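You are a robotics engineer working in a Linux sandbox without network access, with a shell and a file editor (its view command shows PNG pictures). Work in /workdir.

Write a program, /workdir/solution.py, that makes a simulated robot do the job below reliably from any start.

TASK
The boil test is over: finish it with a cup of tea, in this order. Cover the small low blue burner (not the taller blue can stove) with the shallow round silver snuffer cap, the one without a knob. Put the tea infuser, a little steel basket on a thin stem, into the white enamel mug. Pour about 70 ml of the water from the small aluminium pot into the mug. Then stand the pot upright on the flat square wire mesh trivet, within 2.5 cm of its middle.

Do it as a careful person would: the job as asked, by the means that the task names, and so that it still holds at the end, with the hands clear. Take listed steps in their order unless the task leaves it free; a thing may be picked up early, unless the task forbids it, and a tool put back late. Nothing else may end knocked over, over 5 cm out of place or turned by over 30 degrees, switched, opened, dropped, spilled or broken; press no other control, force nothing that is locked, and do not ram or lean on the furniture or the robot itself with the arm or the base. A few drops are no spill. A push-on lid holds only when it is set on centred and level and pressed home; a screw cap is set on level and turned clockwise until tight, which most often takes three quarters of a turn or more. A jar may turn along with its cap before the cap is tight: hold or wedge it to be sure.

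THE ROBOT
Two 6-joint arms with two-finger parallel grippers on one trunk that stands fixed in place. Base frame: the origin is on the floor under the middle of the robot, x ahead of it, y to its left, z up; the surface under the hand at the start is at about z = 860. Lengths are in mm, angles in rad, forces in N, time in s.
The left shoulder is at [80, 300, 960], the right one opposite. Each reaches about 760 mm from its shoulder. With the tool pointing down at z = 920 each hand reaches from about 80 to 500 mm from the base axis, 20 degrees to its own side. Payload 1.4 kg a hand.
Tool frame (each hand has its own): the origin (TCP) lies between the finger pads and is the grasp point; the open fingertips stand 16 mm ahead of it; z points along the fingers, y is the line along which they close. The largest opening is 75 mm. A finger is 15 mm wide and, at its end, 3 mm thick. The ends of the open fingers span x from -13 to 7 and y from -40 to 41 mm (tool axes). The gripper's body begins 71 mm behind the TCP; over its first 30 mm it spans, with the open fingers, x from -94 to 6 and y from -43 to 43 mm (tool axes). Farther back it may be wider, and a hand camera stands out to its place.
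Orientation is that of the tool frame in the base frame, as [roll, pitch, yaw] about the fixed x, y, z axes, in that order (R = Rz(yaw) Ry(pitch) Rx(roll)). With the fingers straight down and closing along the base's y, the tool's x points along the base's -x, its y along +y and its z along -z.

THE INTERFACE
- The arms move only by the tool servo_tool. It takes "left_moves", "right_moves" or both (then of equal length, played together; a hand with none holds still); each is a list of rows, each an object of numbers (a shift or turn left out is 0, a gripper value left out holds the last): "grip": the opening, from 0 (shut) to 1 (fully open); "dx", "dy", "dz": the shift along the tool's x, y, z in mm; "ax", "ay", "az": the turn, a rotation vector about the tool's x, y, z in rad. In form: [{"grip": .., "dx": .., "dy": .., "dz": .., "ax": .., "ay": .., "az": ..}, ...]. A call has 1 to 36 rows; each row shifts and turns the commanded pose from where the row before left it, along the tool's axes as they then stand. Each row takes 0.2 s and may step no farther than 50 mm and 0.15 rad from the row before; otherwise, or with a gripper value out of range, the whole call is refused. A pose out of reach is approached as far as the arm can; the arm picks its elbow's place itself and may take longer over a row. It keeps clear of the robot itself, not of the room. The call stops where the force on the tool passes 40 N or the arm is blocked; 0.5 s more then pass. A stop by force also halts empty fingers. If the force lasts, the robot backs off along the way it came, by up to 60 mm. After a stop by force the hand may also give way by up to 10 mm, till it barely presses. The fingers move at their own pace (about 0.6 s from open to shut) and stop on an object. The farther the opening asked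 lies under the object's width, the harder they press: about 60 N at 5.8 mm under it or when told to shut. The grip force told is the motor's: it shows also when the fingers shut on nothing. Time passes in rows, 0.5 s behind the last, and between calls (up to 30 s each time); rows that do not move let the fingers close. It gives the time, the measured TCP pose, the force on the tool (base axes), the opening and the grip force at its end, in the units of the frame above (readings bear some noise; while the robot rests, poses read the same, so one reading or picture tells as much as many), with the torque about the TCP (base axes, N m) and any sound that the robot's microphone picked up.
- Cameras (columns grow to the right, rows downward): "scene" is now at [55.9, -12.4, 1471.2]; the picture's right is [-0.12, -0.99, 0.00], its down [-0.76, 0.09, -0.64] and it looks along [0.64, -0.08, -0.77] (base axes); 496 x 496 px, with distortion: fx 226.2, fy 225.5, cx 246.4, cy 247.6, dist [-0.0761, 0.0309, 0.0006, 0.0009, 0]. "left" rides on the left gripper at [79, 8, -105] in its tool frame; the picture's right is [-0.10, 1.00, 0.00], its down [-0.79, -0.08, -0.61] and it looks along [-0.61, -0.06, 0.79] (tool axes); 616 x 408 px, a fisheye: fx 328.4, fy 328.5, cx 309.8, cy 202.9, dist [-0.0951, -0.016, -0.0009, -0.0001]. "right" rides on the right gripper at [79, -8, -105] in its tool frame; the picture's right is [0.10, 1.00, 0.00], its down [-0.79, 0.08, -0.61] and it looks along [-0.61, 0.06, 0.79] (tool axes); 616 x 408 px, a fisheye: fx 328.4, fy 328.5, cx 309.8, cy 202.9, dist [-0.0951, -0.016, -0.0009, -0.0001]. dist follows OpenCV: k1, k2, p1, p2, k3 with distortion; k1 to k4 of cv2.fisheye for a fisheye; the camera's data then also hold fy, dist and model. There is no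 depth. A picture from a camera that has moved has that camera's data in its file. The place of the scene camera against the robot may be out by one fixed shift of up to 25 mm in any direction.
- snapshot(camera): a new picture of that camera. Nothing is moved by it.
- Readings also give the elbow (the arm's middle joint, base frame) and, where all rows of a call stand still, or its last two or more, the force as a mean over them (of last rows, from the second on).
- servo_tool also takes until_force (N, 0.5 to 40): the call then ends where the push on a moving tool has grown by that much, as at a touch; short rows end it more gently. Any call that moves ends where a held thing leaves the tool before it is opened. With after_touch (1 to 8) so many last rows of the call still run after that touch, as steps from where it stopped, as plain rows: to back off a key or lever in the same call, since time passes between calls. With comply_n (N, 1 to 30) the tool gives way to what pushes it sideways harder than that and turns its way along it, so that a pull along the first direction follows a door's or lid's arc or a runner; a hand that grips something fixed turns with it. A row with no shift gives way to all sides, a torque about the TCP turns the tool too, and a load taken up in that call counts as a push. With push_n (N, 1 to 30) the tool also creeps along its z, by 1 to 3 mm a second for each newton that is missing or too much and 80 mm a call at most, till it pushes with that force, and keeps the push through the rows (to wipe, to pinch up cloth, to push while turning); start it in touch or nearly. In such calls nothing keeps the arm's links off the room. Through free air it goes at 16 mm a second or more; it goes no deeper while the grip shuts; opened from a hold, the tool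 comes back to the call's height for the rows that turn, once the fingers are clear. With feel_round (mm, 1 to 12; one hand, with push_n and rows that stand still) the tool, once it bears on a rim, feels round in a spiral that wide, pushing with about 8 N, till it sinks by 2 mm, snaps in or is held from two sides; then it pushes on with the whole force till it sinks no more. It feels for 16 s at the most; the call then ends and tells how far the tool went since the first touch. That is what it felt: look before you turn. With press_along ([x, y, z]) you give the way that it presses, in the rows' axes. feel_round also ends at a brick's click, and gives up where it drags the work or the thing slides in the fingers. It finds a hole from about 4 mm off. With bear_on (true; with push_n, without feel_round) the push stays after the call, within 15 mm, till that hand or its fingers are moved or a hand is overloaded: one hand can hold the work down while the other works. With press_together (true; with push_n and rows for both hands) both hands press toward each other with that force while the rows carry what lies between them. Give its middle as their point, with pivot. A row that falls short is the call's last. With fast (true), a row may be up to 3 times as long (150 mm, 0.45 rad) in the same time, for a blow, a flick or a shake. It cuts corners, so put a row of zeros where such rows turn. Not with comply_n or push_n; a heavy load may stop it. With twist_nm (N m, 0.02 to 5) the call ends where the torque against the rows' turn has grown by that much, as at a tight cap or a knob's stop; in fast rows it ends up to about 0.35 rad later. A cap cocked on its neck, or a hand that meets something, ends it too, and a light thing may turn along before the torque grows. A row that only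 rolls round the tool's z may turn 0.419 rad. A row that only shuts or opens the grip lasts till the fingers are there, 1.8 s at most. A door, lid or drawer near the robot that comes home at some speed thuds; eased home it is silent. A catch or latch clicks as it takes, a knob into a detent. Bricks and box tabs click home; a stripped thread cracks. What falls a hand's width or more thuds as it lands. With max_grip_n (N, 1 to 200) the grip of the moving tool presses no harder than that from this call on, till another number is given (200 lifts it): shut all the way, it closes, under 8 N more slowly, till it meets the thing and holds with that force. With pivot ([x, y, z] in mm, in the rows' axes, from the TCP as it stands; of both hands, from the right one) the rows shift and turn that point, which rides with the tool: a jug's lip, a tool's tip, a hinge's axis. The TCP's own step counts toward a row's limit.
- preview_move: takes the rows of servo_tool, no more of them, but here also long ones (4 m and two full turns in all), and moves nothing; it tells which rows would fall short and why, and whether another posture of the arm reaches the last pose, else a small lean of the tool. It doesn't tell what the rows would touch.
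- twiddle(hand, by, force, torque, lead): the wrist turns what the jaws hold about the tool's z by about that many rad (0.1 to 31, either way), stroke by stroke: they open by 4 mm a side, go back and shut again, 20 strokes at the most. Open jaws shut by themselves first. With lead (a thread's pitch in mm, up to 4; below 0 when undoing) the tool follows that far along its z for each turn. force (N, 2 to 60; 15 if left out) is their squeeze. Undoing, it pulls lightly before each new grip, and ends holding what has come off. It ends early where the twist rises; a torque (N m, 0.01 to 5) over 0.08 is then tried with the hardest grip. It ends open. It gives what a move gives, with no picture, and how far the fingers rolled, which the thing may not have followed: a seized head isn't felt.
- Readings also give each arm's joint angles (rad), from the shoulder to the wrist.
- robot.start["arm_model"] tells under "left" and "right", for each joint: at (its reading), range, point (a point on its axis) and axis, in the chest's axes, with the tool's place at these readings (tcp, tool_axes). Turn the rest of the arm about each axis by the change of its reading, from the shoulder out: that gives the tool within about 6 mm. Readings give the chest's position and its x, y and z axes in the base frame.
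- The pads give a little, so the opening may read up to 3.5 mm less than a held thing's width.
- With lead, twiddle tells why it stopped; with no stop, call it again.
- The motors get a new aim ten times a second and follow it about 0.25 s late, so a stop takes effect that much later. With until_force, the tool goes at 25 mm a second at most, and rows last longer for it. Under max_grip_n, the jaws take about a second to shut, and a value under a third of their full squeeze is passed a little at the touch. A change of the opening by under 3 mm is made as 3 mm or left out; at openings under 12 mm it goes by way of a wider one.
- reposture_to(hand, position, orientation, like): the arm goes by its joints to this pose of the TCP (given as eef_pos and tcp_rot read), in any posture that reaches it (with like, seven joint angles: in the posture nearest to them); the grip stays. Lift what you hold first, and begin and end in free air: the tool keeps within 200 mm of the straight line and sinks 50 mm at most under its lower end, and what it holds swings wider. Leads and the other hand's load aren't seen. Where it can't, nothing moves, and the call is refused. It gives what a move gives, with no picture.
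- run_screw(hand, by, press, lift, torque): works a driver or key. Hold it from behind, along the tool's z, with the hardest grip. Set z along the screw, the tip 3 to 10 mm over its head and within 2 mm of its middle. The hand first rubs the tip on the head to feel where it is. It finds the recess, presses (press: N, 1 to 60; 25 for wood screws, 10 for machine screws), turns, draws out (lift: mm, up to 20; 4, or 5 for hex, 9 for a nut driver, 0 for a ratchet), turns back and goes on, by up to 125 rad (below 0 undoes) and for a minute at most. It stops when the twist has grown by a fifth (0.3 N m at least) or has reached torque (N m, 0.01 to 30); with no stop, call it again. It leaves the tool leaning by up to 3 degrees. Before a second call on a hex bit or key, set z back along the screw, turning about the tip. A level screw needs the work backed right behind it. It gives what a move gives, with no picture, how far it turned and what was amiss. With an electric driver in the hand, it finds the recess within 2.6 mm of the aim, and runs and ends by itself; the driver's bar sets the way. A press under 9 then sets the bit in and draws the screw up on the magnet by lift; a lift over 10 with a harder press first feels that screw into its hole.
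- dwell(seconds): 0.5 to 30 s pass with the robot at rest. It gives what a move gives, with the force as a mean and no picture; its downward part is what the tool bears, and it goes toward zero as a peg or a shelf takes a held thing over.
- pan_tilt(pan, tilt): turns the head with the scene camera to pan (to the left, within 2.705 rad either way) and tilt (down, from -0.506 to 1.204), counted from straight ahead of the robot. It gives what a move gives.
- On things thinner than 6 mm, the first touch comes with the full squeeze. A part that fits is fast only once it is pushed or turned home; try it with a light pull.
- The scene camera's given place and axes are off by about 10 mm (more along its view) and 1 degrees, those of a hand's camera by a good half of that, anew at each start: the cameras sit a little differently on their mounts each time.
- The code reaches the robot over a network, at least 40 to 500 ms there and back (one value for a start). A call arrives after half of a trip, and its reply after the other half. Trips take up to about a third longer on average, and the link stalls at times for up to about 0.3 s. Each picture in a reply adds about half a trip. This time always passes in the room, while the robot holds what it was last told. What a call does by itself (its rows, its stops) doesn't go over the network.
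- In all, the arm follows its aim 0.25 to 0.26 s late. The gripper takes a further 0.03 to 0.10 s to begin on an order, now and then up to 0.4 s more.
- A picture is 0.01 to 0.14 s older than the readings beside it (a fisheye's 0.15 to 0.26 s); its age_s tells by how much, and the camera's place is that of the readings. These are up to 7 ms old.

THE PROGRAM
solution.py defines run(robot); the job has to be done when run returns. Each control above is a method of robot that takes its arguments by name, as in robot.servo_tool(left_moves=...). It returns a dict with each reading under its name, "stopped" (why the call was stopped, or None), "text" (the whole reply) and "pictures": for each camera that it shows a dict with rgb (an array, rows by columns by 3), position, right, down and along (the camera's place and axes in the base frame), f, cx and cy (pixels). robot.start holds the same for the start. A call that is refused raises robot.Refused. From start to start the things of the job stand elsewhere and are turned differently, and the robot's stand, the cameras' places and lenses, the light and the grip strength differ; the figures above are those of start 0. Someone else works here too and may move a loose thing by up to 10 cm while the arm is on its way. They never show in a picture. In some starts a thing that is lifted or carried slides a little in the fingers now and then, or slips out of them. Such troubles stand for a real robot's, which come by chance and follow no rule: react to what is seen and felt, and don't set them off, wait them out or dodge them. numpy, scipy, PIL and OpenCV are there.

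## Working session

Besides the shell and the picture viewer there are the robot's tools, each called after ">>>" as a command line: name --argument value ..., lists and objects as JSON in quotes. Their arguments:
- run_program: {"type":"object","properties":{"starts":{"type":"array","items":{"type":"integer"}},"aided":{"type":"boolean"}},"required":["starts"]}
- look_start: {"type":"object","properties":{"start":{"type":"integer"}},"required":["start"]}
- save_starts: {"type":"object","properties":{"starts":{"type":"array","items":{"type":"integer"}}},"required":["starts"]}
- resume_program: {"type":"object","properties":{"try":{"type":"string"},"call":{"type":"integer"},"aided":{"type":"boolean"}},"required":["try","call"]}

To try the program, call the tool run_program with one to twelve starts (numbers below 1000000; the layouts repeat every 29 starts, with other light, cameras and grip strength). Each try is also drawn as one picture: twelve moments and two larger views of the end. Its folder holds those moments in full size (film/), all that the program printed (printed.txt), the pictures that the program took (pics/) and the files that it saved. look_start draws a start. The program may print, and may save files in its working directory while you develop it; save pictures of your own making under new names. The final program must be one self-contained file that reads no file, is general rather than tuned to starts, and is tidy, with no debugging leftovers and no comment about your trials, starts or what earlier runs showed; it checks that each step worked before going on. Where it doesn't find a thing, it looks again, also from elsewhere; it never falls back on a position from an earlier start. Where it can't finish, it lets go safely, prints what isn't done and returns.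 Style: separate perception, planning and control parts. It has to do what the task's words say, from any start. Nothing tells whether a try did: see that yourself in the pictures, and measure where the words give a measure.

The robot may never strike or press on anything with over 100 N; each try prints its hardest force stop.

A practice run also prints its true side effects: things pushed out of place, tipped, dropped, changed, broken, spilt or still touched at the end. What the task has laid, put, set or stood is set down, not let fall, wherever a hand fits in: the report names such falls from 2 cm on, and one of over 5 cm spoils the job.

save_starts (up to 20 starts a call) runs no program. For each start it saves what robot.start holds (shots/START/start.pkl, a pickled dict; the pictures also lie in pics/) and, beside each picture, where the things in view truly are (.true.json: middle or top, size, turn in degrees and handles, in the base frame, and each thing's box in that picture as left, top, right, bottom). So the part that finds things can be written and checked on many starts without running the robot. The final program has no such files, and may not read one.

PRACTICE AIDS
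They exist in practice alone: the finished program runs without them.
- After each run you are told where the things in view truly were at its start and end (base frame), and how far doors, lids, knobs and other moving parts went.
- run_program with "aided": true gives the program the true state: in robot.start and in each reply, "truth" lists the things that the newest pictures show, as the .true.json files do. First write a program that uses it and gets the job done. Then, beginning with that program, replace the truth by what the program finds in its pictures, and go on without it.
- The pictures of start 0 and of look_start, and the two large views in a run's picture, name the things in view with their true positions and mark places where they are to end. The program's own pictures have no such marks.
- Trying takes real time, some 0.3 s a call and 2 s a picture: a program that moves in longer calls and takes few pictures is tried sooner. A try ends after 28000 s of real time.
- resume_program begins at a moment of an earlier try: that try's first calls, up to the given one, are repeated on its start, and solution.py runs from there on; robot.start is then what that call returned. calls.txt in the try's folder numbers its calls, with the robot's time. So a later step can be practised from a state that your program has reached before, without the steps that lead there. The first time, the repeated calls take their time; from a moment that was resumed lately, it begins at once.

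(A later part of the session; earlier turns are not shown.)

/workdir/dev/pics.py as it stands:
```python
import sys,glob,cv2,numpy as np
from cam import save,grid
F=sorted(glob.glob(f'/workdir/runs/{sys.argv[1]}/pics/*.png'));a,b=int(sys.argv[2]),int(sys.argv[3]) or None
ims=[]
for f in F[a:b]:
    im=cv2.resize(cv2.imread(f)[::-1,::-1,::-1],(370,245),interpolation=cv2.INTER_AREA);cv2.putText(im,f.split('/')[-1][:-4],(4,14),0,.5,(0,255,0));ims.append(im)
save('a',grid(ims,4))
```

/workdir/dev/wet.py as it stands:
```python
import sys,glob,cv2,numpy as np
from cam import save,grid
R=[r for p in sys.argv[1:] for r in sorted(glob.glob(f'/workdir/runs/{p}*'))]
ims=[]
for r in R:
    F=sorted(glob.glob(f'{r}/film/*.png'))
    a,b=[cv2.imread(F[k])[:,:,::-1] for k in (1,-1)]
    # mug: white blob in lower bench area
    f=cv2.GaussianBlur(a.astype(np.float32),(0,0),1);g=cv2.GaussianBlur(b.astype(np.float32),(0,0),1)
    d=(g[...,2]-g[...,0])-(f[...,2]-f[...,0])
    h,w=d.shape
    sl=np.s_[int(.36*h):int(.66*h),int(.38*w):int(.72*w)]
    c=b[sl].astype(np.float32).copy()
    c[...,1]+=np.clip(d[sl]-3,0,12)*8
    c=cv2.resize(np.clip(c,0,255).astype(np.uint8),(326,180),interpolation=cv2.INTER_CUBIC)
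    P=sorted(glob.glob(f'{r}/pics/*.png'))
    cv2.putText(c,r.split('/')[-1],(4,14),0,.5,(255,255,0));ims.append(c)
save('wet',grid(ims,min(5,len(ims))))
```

>>> run_program --starts '[222,224,210,204]'

```text
start 222: the program ran to its end; ended at 439 s after 222 calls; force stops 0; side effects: none; picture: runs/065_start222/film.png
truly, at the start (base frame, mm): silver snuffer cap middle [624.0, 100.0, 871.0], turned -115.0 degrees; small blue burner middle [621.0, -18.0, 873.0], turned -91.0 degrees; steel tea infuser middle [514.0, 172.0, 912.0], turned 93.0 degrees; enamel mug middle [441.0, -284.0, 900.0], turned 117.0 degrees; aluminium pot middle [723.0, -111.0, 891.0], turned -100.0 degrees; mesh trivet top top [495.0, -20.0, 862.0], turned -90.0 degrees; green long lighter middle [619.0, 413.0, 870.0], turned -86.0 degrees; square mesh trivet middle [495.0, -20.0, 861.0], turned -90.0 degrees; stopwatch start button middle [717.0, 442.0, 878.0], slid to -0.0 (shut 0.0, open 2.0); aluminium pot lid middle [745.0, 355.0, 870.0], turned -90.0 degrees; stopwatch reset button middle [722.0, 465.0, 878.0], slid to -0.0 (shut 0.0, open 2.0); scale power button middle [669.0, -232.0, 876.0], slid to -0.0 (shut 0.0, open 2.0); grey stopwatch middle [735.0, 450.0, 868.0], turned -102.0 degrees; scale tare button middle [693.0, -315.0, 876.0], slid to -0.0 (shut 0.0, open 2.0); small measuring cup middle [795.0, 255.0, 880.0], turned -70.0 degrees; teaspoon middle [605.0, -550.0, 867.0], turned -87.0 degrees
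truly, at the end (base frame, mm): silver snuffer cap middle [617.0, -11.0, 879.0], turned -156.0 degrees; small blue burner middle [619.0, -16.0, 873.0], turned -89.0 degrees; steel tea infuser middle [434.0, -295.0, 916.0], turned 48.0 degrees; enamel mug middle [441.0, -284.0, 900.0], turned 117.0 degrees; aluminium pot middle [503.0, -20.0, 891.0], turned -84.0 degrees; mesh trivet top top [495.0, -20.0, 862.0], turned -90.0 degrees; lighter trigger middle [617.0, 440.0, 881.0], slid to -0.0 (shut 0.0, open 3.0); green long lighter middle [619.0, 413.0, 870.0], turned -86.0 degrees; teaspoon middle [605.0, -550.0, 867.0], turned -87.0 degrees
truly, parts that move: stopwatch start button slides from 0 (shut) to 2 (open) mm: -0 at the start, -0 to -0 on the way, -0 at the end; stopwatch reset button slides from 0 (shut) to 2 (open) mm: -0 at the start, -0 to -0 on the way, -0 at the end; scale power button slides from 0 (shut) to 2 (open) mm: -0 at the start, -0 to -0 on the way, -0 at the end; scale tare button slides from 0 (shut) to 2 (open) mm: -0 at the start, -0 to -0 on the way, -0 at the end; lighter trigger slides from 0 (shut) to 3 (open) mm: -0 at the start, -0 to -0 on the way, -0 at the end
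Done, with about 69 ml in the mug

start 224: the program ran to its end; ended at 493 s after 241 calls; force stops 0; side effects: none; picture: runs/065_start224/film.png
truly, at the start (base frame, mm): silver snuffer cap middle [608.0, 112.0, 871.0], turned -24.0 degrees; small blue burner middle [647.0, 26.0, 873.0], turned 22.0 degrees; steel tea infuser middle [441.0, 216.0, 912.0], turned 26.0 degrees; enamel mug middle [480.0, -254.0, 900.0], turned 77.0 degrees; aluminium pot middle [713.0, -103.0, 891.0], turned 1.0 degrees; mesh trivet top top [495.0, -20.0, 862.0], turned -90.0 degrees; lighter trigger middle [617.0, 440.0, 881.0], slid to -0.0 (shut 0.0, open 3.0); green long lighter middle [619.0, 413.0, 870.0], turned -86.0 degrees; square mesh trivet middle [495.0, -20.0, 861.0], turned -90.0 degrees; stopwatch start button middle [717.0, 442.0, 878.0], slid to -0.0 (shut 0.0, open 2.0); aluminium pot lid middle [745.0, 355.0, 870.0], turned -90.0 degrees; stopwatch reset button middle [722.0, 465.0, 878.0], slid to -0.0 (shut 0.0, open 2.0); scale power button middle [669.0, -232.0, 876.0], slid to -0.0 (shut 0.0, open 2.0); grey stopwatch middle [735.0, 450.0, 868.0], turned -102.0 degrees; scale tare button middle [693.0, -315.0, 876.0], slid to -0.0 (shut 0.0, open 2.0); small measuring cup middle [795.0, 255.0, 880.0], turned -70.0 degrees
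truly, at the end (base frame, mm): silver snuffer cap middle [645.0, 27.0, 879.0], turned -29.0 degrees; small blue burner middle [647.0, 26.0, 873.0], turned 22.0 degrees; steel tea infuser middle [468.0, -267.0, 916.0], turned -23.0 degrees; enamel mug middle [480.0, -254.0, 900.0], turned 77.0 degrees; aluminium pot middle [495.0, -17.0, 891.0], turned 34.0 degrees; mesh trivet top top [495.0, -20.0, 862.0], turned -90.0 degrees; lighter trigger middle [617.0, 440.0, 881.0], slid to -0.0 (shut 0.0, open 3.0); green long lighter middle [619.0, 413.0, 870.0], turned -86.0 degrees; teaspoon middle [605.0, -550.0, 867.0], turned -87.0 degrees; scale power button middle [669.0, -232.0, 876.0], slid to -0.0 (shut 0.0, open 2.0)
truly, parts that move: lighter trigger slides from 0 (shut) to 3 (open) mm: -0 at the start, -0 to -0 on the way, -0 at the end; stopwatch start button slides from 0 (shut) to 2 (open) mm: -0 at the start, -0 to -0 on the way, -0 at the end; stopwatch reset button slides from 0 (shut) to 2 (open) mm: -0 at the start, -0 to -0 on the way, -0 at the end; scale power button slides from 0 (shut) to 2 (open) mm: -0 at the start, -0 to -0 on the way, -0 at the end; scale tare button slides from 0 (shut) to 2 (open) mm: -0 at the start, -0 to -0 on the way, -0 at the end
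Done, with about 67 ml in the mug

start 210: the program ran to its end; ended at 500 s after 256 calls; force stops 0; side effects: none; picture: runs/065_start210/film.png
truly, at the start (base frame, mm): silver snuffer cap middle [655.0, 129.0, 871.0], turned -78.0 degrees; small blue burner middle [599.0, -30.0, 873.0], turned -144.0 degrees; steel tea infuser middle [364.0, 151.0, 912.0], turned -9.0 degrees; enamel mug middle [490.0, -170.0, 900.0], turned 95.0 degrees; aluminium pot middle [704.0, -106.0, 891.0], turned 130.0 degrees; mesh trivet top top [495.0, -20.0, 862.0], turned -90.0 degrees; lighter trigger middle [617.0, 440.0, 881.0], slid to -0.0 (shut 0.0, open 3.0); green long lighter middle [619.0, 413.0, 870.0], turned -86.0 degrees; square mesh trivet middle [495.0, -20.0, 861.0], turned -90.0 degrees; stopwatch start button middle [717.0, 442.0, 878.0], slid to -0.0 (shut 0.0, open 2.0); aluminium pot lid middle [745.0, 355.0, 870.0], turned -90.0 degrees; stopwatch reset button middle [722.0, 465.0, 878.0], slid to -0.0 (shut 0.0, open 2.0); grey stopwatch middle [735.0, 450.0, 868.0], turned -102.0 degrees; scale power button middle [669.0, -232.0, 876.0], slid to -0.0 (shut 0.0, open 2.0); scale tare button middle [693.0, -315.0, 876.0], slid to -0.0 (shut 0.0, open 2.0); small measuring cup middle [795.0, 255.0, 880.0], turned -70.0 degrees
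truly, at the end (base frame, mm): silver snuffer cap middle [600.0, -32.0, 879.0], turned -93.0 degrees; small blue burner middle [599.0, -30.0, 873.0], turned -144.0 degrees; steel tea infuser middle [479.0, -188.0, 916.0], turned -50.0 degrees; enamel mug middle [490.0, -170.0, 900.0], turned 95.0 degrees; aluminium pot middle [490.0, -23.0, 891.0], turned 101.0 degrees; mesh trivet top top [495.0, -20.0, 862.0], turned -90.0 degrees; lighter trigger middle [617.0, 440.0, 881.0], slid to -0.0 (shut 0.0, open 3.0); green long lighter middle [619.0, 413.0, 870.0], turned -86.0 degrees; teaspoon middle [605.0, -550.0, 867.0], turned -87.0 degrees
truly, parts that move: lighter trigger slides from 0 (shut) to 3 (open) mm: -0 at the start, -0 to -0 on the way, -0 at the end; stopwatch start button slides from 0 (shut) to 2 (open) mm: -0 at the start, -0 to -0 on the way, -0 at the end; stopwatch reset button slides from 0 (shut) to 2 (open) mm: -0 at the start, -0 to -0 on the way, -0 at the end; scale power button slides from 0 (shut) to 2 (open) mm: -0 at the start, -0 to -0 on the way, -0 at the end; scale tare button slides from 0 (shut) to 2 (open) mm: -0 at the start, -0 to -0 on the way, -0 at the end
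Trying again: the snuffer cap isn't in the hand
Trying again: the snuffer cap isn't where it was
Done, with about 68 ml in the mug

start 204: the program ran to its end; ended at 586 s after 296 calls; force stops 0; side effects: none; picture: runs/065_start204/film.png
truly, at the start (base frame, mm): silver snuffer cap middle [622.0, 147.0, 871.0], turned -111.0 degrees; small blue burner middle [626.0, 8.0, 873.0], turned -140.0 degrees; steel tea infuser middle [540.0, 152.0, 912.0], turned -136.0 degrees; enamel mug middle [556.0, -243.0, 900.0], turned 116.0 degrees; aluminium pot middle [757.0, -48.0, 891.0], turned 93.0 degrees; mesh trivet top top [495.0, 30.0, 862.0], turned -90.0 degrees; square mesh trivet middle [495.0, 30.0, 861.0], turned -90.0 degrees; lighter trigger middle [617.0, 490.0, 881.0], slid to -0.0 (shut 0.0, open 3.0); scale power button middle [669.0, -182.0, 876.0], slid to -0.0 (shut 0.0, open 2.0); scale tare button middle [693.0, -265.0, 876.0], slid to -0.0 (shut 0.0, open 2.0); green long lighter middle [619.0, 463.0, 870.0], turned -86.0 degrees; teaspoon middle [605.0, -500.0, 867.0], turned -87.0 degrees; white bottle cap middle [740.0, -345.0, 867.0], turned -90.0 degrees; black digital scale middle [736.0, -207.0, 869.0], turned -74.0 degrees; aluminium pot lid middle [745.0, 405.0, 870.0], turned -90.0 degrees; stopwatch start button middle [717.0, 492.0, 878.0], slid to -0.0 (shut 0.0, open 2.0)
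truly, at the end (base frame, mm): silver snuffer cap middle [627.0, 8.0, 879.0], turned -128.0 degrees; small blue burner middle [626.0, 8.0, 873.0], turned -139.0 degrees; steel tea infuser middle [549.0, -257.0, 916.0], turned 163.0 degrees; enamel mug middle [556.0, -243.0, 900.0], turned 116.0 degrees; aluminium pot middle [493.0, 31.0, 891.0], turned 102.0 degrees; mesh trivet top top [495.0, 30.0, 862.0], turned -90.0 degrees; teaspoon middle [605.0, -500.0, 867.0], turned -87.0 degrees; green long lighter middle [619.0, 463.0, 870.0], turned -86.0 degrees; sponge middle [640.0, -665.0, 876.0]
truly, parts that move: lighter trigger slides from 0 (shut) to 3 (open) mm: -0 at the start, -0 to -0 on the way, -0 at the end; scale power button slides from 0 (shut) to 2 (open) mm: -0 at the start, -0 to -0 on the way, -0 at the end; scale tare button slides from 0 (shut) to 2 (open) mm: -0 at the start, -0 to -0 on the way, -0 at the end; stopwatch start button slides from 0 (shut) to 2 (open) mm: -0 at the start, -0 to -0 on the way, -0 at the end; stopwatch reset button slides from 0 (shut) to 2 (open) mm: -0 at the start, -0 to -0 on the way, -0 at the end; thermometer power button slides from 0 (shut) to 2 (open) mm: -0 at the start, -0 to -0 on the way, -0 at the end; thermometer unit button slides from 0 (shut) to 2 (open) mm: -0 at the start, -0 to -0 on the way, -0 at the end
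Done, with about 69 ml in the mug
```

>>> run_program --starts '[207,214,227,231]'

```text
start 207: the program ran to its end; ended at 666 s after 286 calls; force stops 0; side effects: none; picture: runs/066_start207/film.png
truly, at the start (base frame, mm): silver snuffer cap middle [626.0, 174.0, 871.0], turned -172.0 degrees; small blue burner middle [628.0, 45.0, 873.0], turned -80.0 degrees; steel tea infuser middle [382.0, 184.0, 912.0], turned -81.0 degrees; enamel mug middle [440.0, -160.0, 900.0], turned -108.0 degrees; aluminium pot middle [720.0, -56.0, 891.0], turned -17.0 degrees; mesh trivet top top [495.0, 30.0, 862.0], turned -90.0 degrees; square mesh trivet middle [495.0, 30.0, 861.0], turned -90.0 degrees; scale power button middle [669.0, -182.0, 876.0], slid to -0.0 (shut 0.0, open 2.0); scale tare button middle [693.0, -265.0, 876.0], slid to -0.0 (shut 0.0, open 2.0); green long lighter middle [619.0, 463.0, 870.0], turned -86.0 degrees; teaspoon middle [605.0, -500.0, 867.0], turned -87.0 degrees; white bottle cap middle [740.0, -345.0, 867.0], turned -90.0 degrees; black digital scale middle [736.0, -207.0, 869.0], turned -74.0 degrees; aluminium pot lid middle [745.0, 405.0, 870.0], turned -90.0 degrees; stopwatch reset button middle [722.0, 515.0, 878.0], slid to -0.0 (shut 0.0, open 2.0); aluminium heat sheet middle [694.0, 30.0, 861.0], turned -90.0 degrees
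truly, at the end (base frame, mm): silver snuffer cap middle [627.0, 46.0, 879.0], turned -153.0 degrees; small blue burner middle [629.0, 45.0, 873.0], turned -79.0 degrees; steel tea infuser middle [431.0, -150.0, 916.0], turned -115.0 degrees; enamel mug middle [440.0, -160.0, 900.0], turned -108.0 degrees; aluminium pot middle [494.0, 36.0, 891.0], turned 47.0 degrees; mesh trivet top top [495.0, 30.0, 862.0], turned -90.0 degrees; teaspoon middle [605.0, -500.0, 867.0], turned -87.0 degrees; lighter trigger middle [617.0, 490.0, 881.0], slid to -0.0 (shut 0.0, open 3.0); green long lighter middle [619.0, 463.0, 870.0], turned -86.0 degrees; sponge middle [640.0, -665.0, 876.0]
truly, parts that move: scale power button slides from 0 (shut) to 2 (open) mm: -0 at the start, -0 to -0 on the way, -0 at the end; scale tare button slides from 0 (shut) to 2 (open) mm: -0 at the start, -0 to -0 on the way, -0 at the end; stopwatch reset button slides from 0 (shut) to 2 (open) mm: -0 at the start, -0 to -0 on the way, -0 at the end; lighter trigger slides from 0 (shut) to 3 (open) mm: -0 at the start, -0 to -0 on the way, -0 at the end; stopwatch start button slides from 0 (shut) to 2 (open) mm: -0 at the start, -0 to -0 on the way, -0 at the end
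Trying again: the snuffer cap isn't where it was
Done, with about 70 ml in the mug

start 214: the program ran to its end; ended at 543 s after 266 calls; force stops 0; side effects: none; picture: runs/066_start214/film.png
truly, at the start (base frame, mm): silver snuffer cap middle [683.0, 219.0, 871.0], turned -7.0 degrees; small blue burner middle [700.0, 145.0, 873.0], turned -90.0 degrees; steel tea infuser middle [426.0, 180.0, 912.0], turned -89.0 degrees; enamel mug middle [560.0, -24.0, 900.0], turned 75.0 degrees; aluminium pot middle [734.0, 50.0, 891.0], turned 159.0 degrees; mesh trivet top top [545.0, 130.0, 862.0], turned -90.0 degrees; square mesh trivet middle [545.0, 130.0, 861.0], turned -90.0 degrees; teaspoon middle [655.0, -400.0, 867.0], turned -87.0 degrees; aluminium heat sheet middle [744.0, 130.0, 861.0], turned -90.0 degrees; scale power button middle [719.0, -82.0, 876.0], slid to -0.0 (shut 0.0, open 2.0); sponge middle [690.0, -565.0, 876.0]; lighter trigger middle [667.0, 590.0, 881.0], slid to -0.0 (shut 0.0, open 3.0); white bottle cap middle [790.0, -245.0, 867.0], turned -90.0 degrees; green long lighter middle [669.0, 563.0, 870.0], turned -86.0 degrees; small mesh pot stand middle [789.0, 168.0, 880.0], turned -62.0 degrees; black digital scale middle [786.0, -107.0, 869.0], turned -74.0 degrees
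truly, at the end (base frame, mm): silver snuffer cap middle [699.0, 145.0, 879.0], turned 7.0 degrees; steel tea infuser middle [541.0, -44.0, 916.0], turned -114.0 degrees; enamel mug middle [560.0, -24.0, 900.0], turned 75.0 degrees; aluminium pot middle [547.0, 123.0, 891.0], turned 165.0 degrees; mesh trivet top top [545.0, 130.0, 862.0], turned -90.0 degrees; teaspoon middle [655.0, -400.0, 867.0], turned -87.0 degrees; square mesh trivet middle [545.0, 130.0, 861.0], turned -90.0 degrees; green long lighter middle [669.0, 563.0, 870.0], turned -86.0 degrees
truly, parts that move: scale power button slides from 0 (shut) to 2 (open) mm: -0 at the start, -0 to -0 on the way, -0 at the end; lighter trigger slides from 0 (shut) to 3 (open) mm: -0 at the start, -0 to -0 on the way, -0 at the end; scale tare button slides from 0 (shut) to 2 (open) mm: -0 at the start, -0 to -0 on the way, -0 at the end; kit bin lid turns from 0 (shut) to 110 (open) degrees: -0 at the start, -0 to -0 on the way, -0 at the end
Done, with about 73 ml in the mug

start 227: the program ran to its end; ended at 653 s after 323 calls; force stops 0; side effects: none; picture: runs/066_start227/film.png
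truly, at the start (base frame, mm): silver snuffer cap middle [699.0, 121.0, 871.0], turned -157.0 degrees; small blue burner middle [654.0, 29.0, 873.0], turned 78.0 degrees; steel tea infuser middle [533.0, 168.0, 912.0], turned 92.0 degrees; enamel mug middle [464.0, -106.0, 900.0], turned 0.0 degrees; aluminium pot middle [632.0, -93.0, 891.0], turned 151.0 degrees; mesh trivet top top [495.0, -20.0, 862.0], turned -90.0 degrees; lighter trigger middle [617.0, 440.0, 881.0], slid to -0.0 (shut 0.0, open 3.0); green long lighter middle [619.0, 413.0, 870.0], turned -86.0 degrees; square mesh trivet middle [495.0, -20.0, 861.0], turned -90.0 degrees; aluminium pot lid middle [745.0, 355.0, 870.0], turned -90.0 degrees; scale power button middle [669.0, -232.0, 876.0], slid to -0.0 (shut 0.0, open 2.0); grey stopwatch middle [735.0, 450.0, 868.0], turned -102.0 degrees; scale tare button middle [693.0, -315.0, 876.0], slid to -0.0 (shut 0.0, open 2.0); small measuring cup middle [795.0, 255.0, 880.0], turned -70.0 degrees; teaspoon middle [605.0, -550.0, 867.0], turned -87.0 degrees; aluminium heat sheet middle [694.0, -20.0, 861.0], turned -90.0 degrees
truly, at the end (base frame, mm): silver snuffer cap middle [652.0, 30.0, 879.0], turned -153.0 degrees; small blue burner middle [654.0, 29.0, 873.0], turned 78.0 degrees; steel tea infuser middle [432.0, -93.0, 916.0], turned 54.0 degrees; enamel mug middle [463.0, -108.0, 900.0], turned -1.0 degrees; aluminium pot middle [491.0, -22.0, 891.0], turned 119.0 degrees; mesh trivet top top [495.0, -20.0, 862.0], turned -90.0 degrees; green long lighter middle [619.0, 413.0, 870.0], turned -86.0 degrees; teaspoon middle [605.0, -550.0, 867.0], turned -87.0 degrees
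truly, parts that move: lighter trigger slides from 0 (shut) to 3 (open) mm: -0 at the start, -0 to -0 on the way, -0 at the end; scale power button slides from 0 (shut) to 2 (open) mm: -0 at the start, -0 to -0 on the way, -0 at the end; scale tare button slides from 0 (shut) to 2 (open) mm: -0 at the start, -0 to -0 on the way, -0 at the end; stopwatch start button slides from 0 (shut) to 2 (open) mm: -0 at the start, -0 to -0 on the way, -0 at the end; stopwatch reset button slides from 0 (shut) to 2 (open) mm: -0 at the start, -0 to -0 on the way, -0 at the end
Trying again: the pot has slid in the fingers
Trying again: the left arm stopped: stopped in row 4 (left hand): the held thing left the tool; the commanded pose is now the measured one
Done, with about 69 ml in the mug

start 231: the program ran to its end; ended at 647 s after 300 calls; force stops 0; side effects: none; picture: runs/066_start231/film.png
truly, at the start (base frame, mm): silver snuffer cap middle [632.0, 8.0, 871.0], turned 0.0 degrees; small blue burner middle [610.0, -105.0, 873.0], turned 60.0 degrees; steel tea infuser middle [446.0, 8.0, 912.0], turned 17.0 degrees; enamel mug middle [463.0, -280.0, 900.0], turned -80.0 degrees; aluminium pot middle [727.0, -150.0, 891.0], turned 153.0 degrees; mesh trivet top top [495.0, -70.0, 862.0], turned -90.0 degrees; lighter trigger middle [617.0, 390.0, 881.0], slid to -0.0 (shut 0.0, open 3.0); green long lighter middle [619.0, 363.0, 870.0], turned -86.0 degrees; square mesh trivet middle [495.0, -70.0, 861.0], turned -90.0 degrees; aluminium pot lid middle [745.0, 305.0, 870.0], turned -90.0 degrees; grey stopwatch middle [735.0, 400.0, 868.0], turned -102.0 degrees; scale power button middle [669.0, -282.0, 876.0], slid to -0.0 (shut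 0.0, open 2.0); scale tare button middle [693.0, -365.0, 876.0], slid to -0.0 (shut 0.0, open 2.0); small measuring cup middle [795.0, 205.0, 880.0], turned -70.0 degrees; notebook middle [735.0, 535.0, 866.0], turned -86.0 degrees; pen middle [815.0, 400.0, 865.0], turned -82.0 degrees
truly, at the end (base frame, mm): silver snuffer cap middle [607.0, -99.0, 881.0], turned -5.0 degrees; small blue burner middle [610.0, -105.0, 873.0], turned 59.0 degrees; steel tea infuser middle [443.0, -268.0, 916.0], turned -21.0 degrees; enamel mug middle [463.0, -280.0, 900.0], turned -80.0 degrees; aluminium pot middle [495.0, -72.0, 891.0], turned 130.0 degrees; mesh trivet top top [495.0, -70.0, 862.0], turned -90.0 degrees; lighter trigger middle [617.0, 390.0, 881.0], slid to -0.0 (shut 0.0, open 3.0); green long lighter middle [619.0, 363.0, 870.0], turned -86.0 degrees; teaspoon middle [605.0, -600.0, 867.0], turned -87.0 degrees; scale power button middle [669.0, -282.0, 876.0], slid to -0.0 (shut 0.0, open 2.0); scale tare button middle [693.0, -365.0, 876.0], slid to -0.0 (shut 0.0, open 2.0)
truly, parts that move: lighter trigger slides from 0 (shut) to 3 (open) mm: -0 at the start, -0 to -0 on the way, -0 at the end; scale power button slides from 0 (shut) to 2 (open) mm: -0 at the start, -0 to -0 on the way, -0 at the end; scale tare button slides from 0 (shut) to 2 (open) mm: -0 at the start, -0 to -0 on the way, -0 at the end; stopwatch start button slides from 0 (shut) to 2 (open) mm: -0 at the start, -0 to -0 on the way, -0 at the end; stopwatch reset button slides from 0 (shut) to 2 (open) mm: -0 at the start, -0 to -0 on the way, -0 at the end
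Trying again: the pot has slid in the fingers
Trying again: the right arm stopped: stopped in row 2 (right hand): the held thing left the tool; the commanded pose is now the measured one
Done, with about 72 ml in the mug
```

```bash
cd /workdir/dev; python3 wet.py 065 066 && echo ok
```

```text
ok
```

```bash
cd /workdir; cmp solution.py dev/old/final_065.py && echo same; ls runs | tail -10; ls runs/066_start231 runs/066_start231/pics | head -120; cat runs/066_start231/printed.txt
```

```text
same
064_start79
064_start82
065_start204
065_start210
065_start222
065_start224
066_start207
066_start214
066_start227
066_start231
runs/066_start231:
calls.txt
film
film.png
pics
printed.txt
solution.py

runs/066_start231/pics:
000_left.json
000_left.png
000_right.json
000_right.png
000_scene.json
000_scene.png
005_left.json
005_left.png
011_right.json
011_right.png
014_scene.json
014_scene.png
017_left.json
017_left.png
021_left.json
021_left.png
025_left.json
025_left.png
029_left.json
029_left.png
033_left.json
033_left.png
038_right.json
038_right.png
042_right.json
042_right.png
046_right.json
046_right.png
050_right.json
050_right.png
054_right.json
054_right.png
058_right.json
058_right.png
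067_right.json
067_right.png
080_right.json
080_right.png
086_right.json
086_right.png
091_right.json
091_right.png
093_right.json
093_right.png
111_right.json
111_right.png
114_right.json
114_right.png
118_right.json
118_right.png
124_right.json
124_right.png
133_right.json
133_right.png
139_right.json
139_right.png
143_right.json
143_right.png
157_right.json
157_right.png
160_right.json
160_right.png
164_right.json
164_right.png
167_right.json
167_right.png
172_right.json
172_right.png
175_right.json
175_right.png
181_right.json
181_right.png
197_right.json
197_right.png
202_right.json
202_right.png
214_right.json
214_right.png
218_right.json
218_right.png
221_right.json
221_right.png
224_right.json
224_right.png
229_right.json
229_right.png
232_right.json
232_right.png
238_right.json
238_right.png
246_right.json
246_right.png
256_right.json
256_right.png
259_right.json
259_right.png
262_right.json
262_right.png
266_right.json
266_right.png
270_right.json
270_right.png
273_right.json
273_right.png
278_right.json
278_right.png
286_right.json
286_right.png
290_right.json
290_right.png
295_right.json
Trying again: the pot has slid in the fingers
Trying again: the right arm stopped: stopped in row 2 (right hand): the held thing left the tool; the commanded pose is now the measured one
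Done, with about 72 ml in the mug
```

View /workdir/view/wet.png

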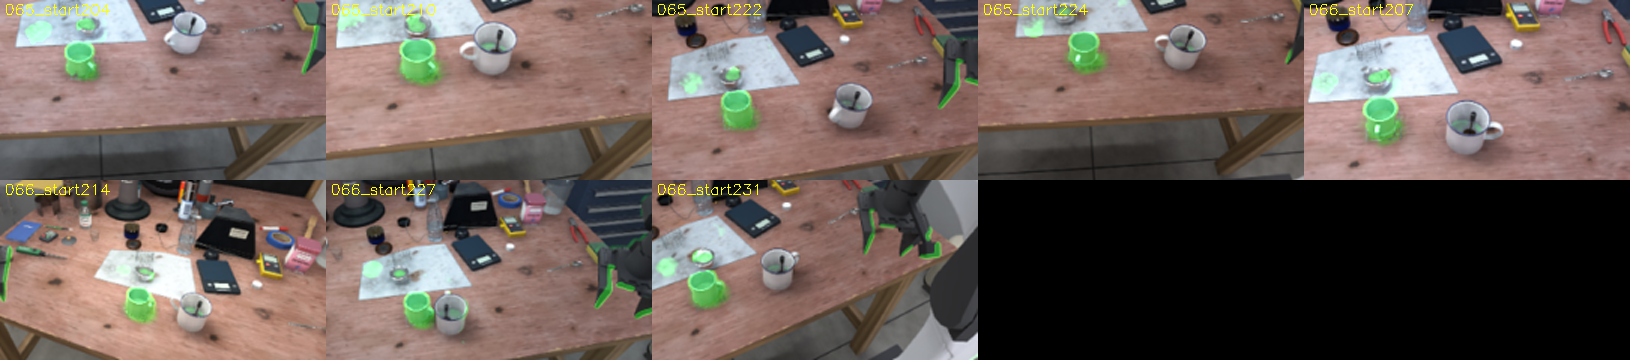

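```bash
cd /workdir; sed -n 55,125p runs/066_start231/calls.txt | cut -c1-170; cd dev; python3 pics.py 066_start231 67 118
```

```text
55 122.0 s servo_tool
56 124.0 s servo_tool
57 126.0 s servo_tool
58 128.0 s servo_tool
59 130.2 s servo_tool
60 132.2 s servo_tool
61 133.2 s servo_tool
62 133.5 s snapshot
63 135.8 s servo_tool
64 137.8 s servo_tool
65 139.8 s servo_tool
66 140.8 s servo_tool
67 141.0 s snapshot
68 144.8 s servo_tool
69 146.8 s servo_tool
70 147.8 s servo_tool
71 148.1 s snapshot
72 149.9 s servo_tool
73 150.2 s snapshot
74 153.1 s servo_tool
75 155.1 s servo_tool
76 157.3 s servo_tool
77 159.3 s servo_tool
78 161.2 s servo_tool
79 163.2 s servo_tool
80 165.6 s servo_tool
81 167.6 s servo_tool
82 168.6 s servo_tool
83 170.0 s servo_tool
84 171.8 s servo_tool
85 172.9 s servo_tool
86 176.5 s servo_tool
87 177.5 s servo_tool
88 177.8 s snapshot
89 182.8 s servo_tool
90 183.8 s servo_tool
91 184.0 s snapshot
92 188.9 s servo_tool
93 189.8 s servo_tool
94 190.1 s snapshot
95 194.2 s servo_tool
96 196.1 s servo_tool
97 198.1 s servo_tool
98 199.1 s servo_tool
99 199.3 s snapshot
100 201.9 s servo_tool
101 203.8 s servo_tool
102 206.3 s servo_tool
103 208.2 s servo_tool
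104 212.6 s servo_tool
105 214.8 s servo_tool
106 215.8 s servo_tool
107 216.0 s snapshot
108 221.3 s servo_tool
109 223.2 s servo_tool
110 225.2 s servo_tool
111 226.2 s servo_tool
112 226.4 s snapshot
113 231.2 s servo_tool
114 233.2 s servo_tool
115 234.2 s servo_tool
116 234.4 s snapshot
117 237.7 s servo_tool
118 239.6 s servo_tool
119 243.2 s servo_tool
120 245.6 s servo_tool
121 247.6 s servo_tool
122 248.6 s servo_tool
123 249.9 s servo_tool
124 251.7 s servo_tool
125 253.7 s servo_toolTraceback (most recent call last):
  File "/workdir/dev/pics.py", line 7, in <module>
    save('a',grid(ims,4))
             ~~~~^^^^^^^
  File "/workdir/dev/cam.py", line 31, in grid
    return np.vstack([np.hstack(ims[i:i+c]) for i in range(0,len(ims),c)])
           ~~~~~~~~~^^^^^^^^^^^^^^^^^^^^^^^^^^^^^^^^^^^^^^^^^^^^^^^^^^^^^^
    return _nx.concatenate(arrs, 0, dtype=dtype, casting=casting)
           ~~~~~~~~~~~~~~~^^^^^^^^^^^^^^^^^^^^^^^^^^^^^^^^^^^^^^^
ValueError: need at least one array to concatenate
```

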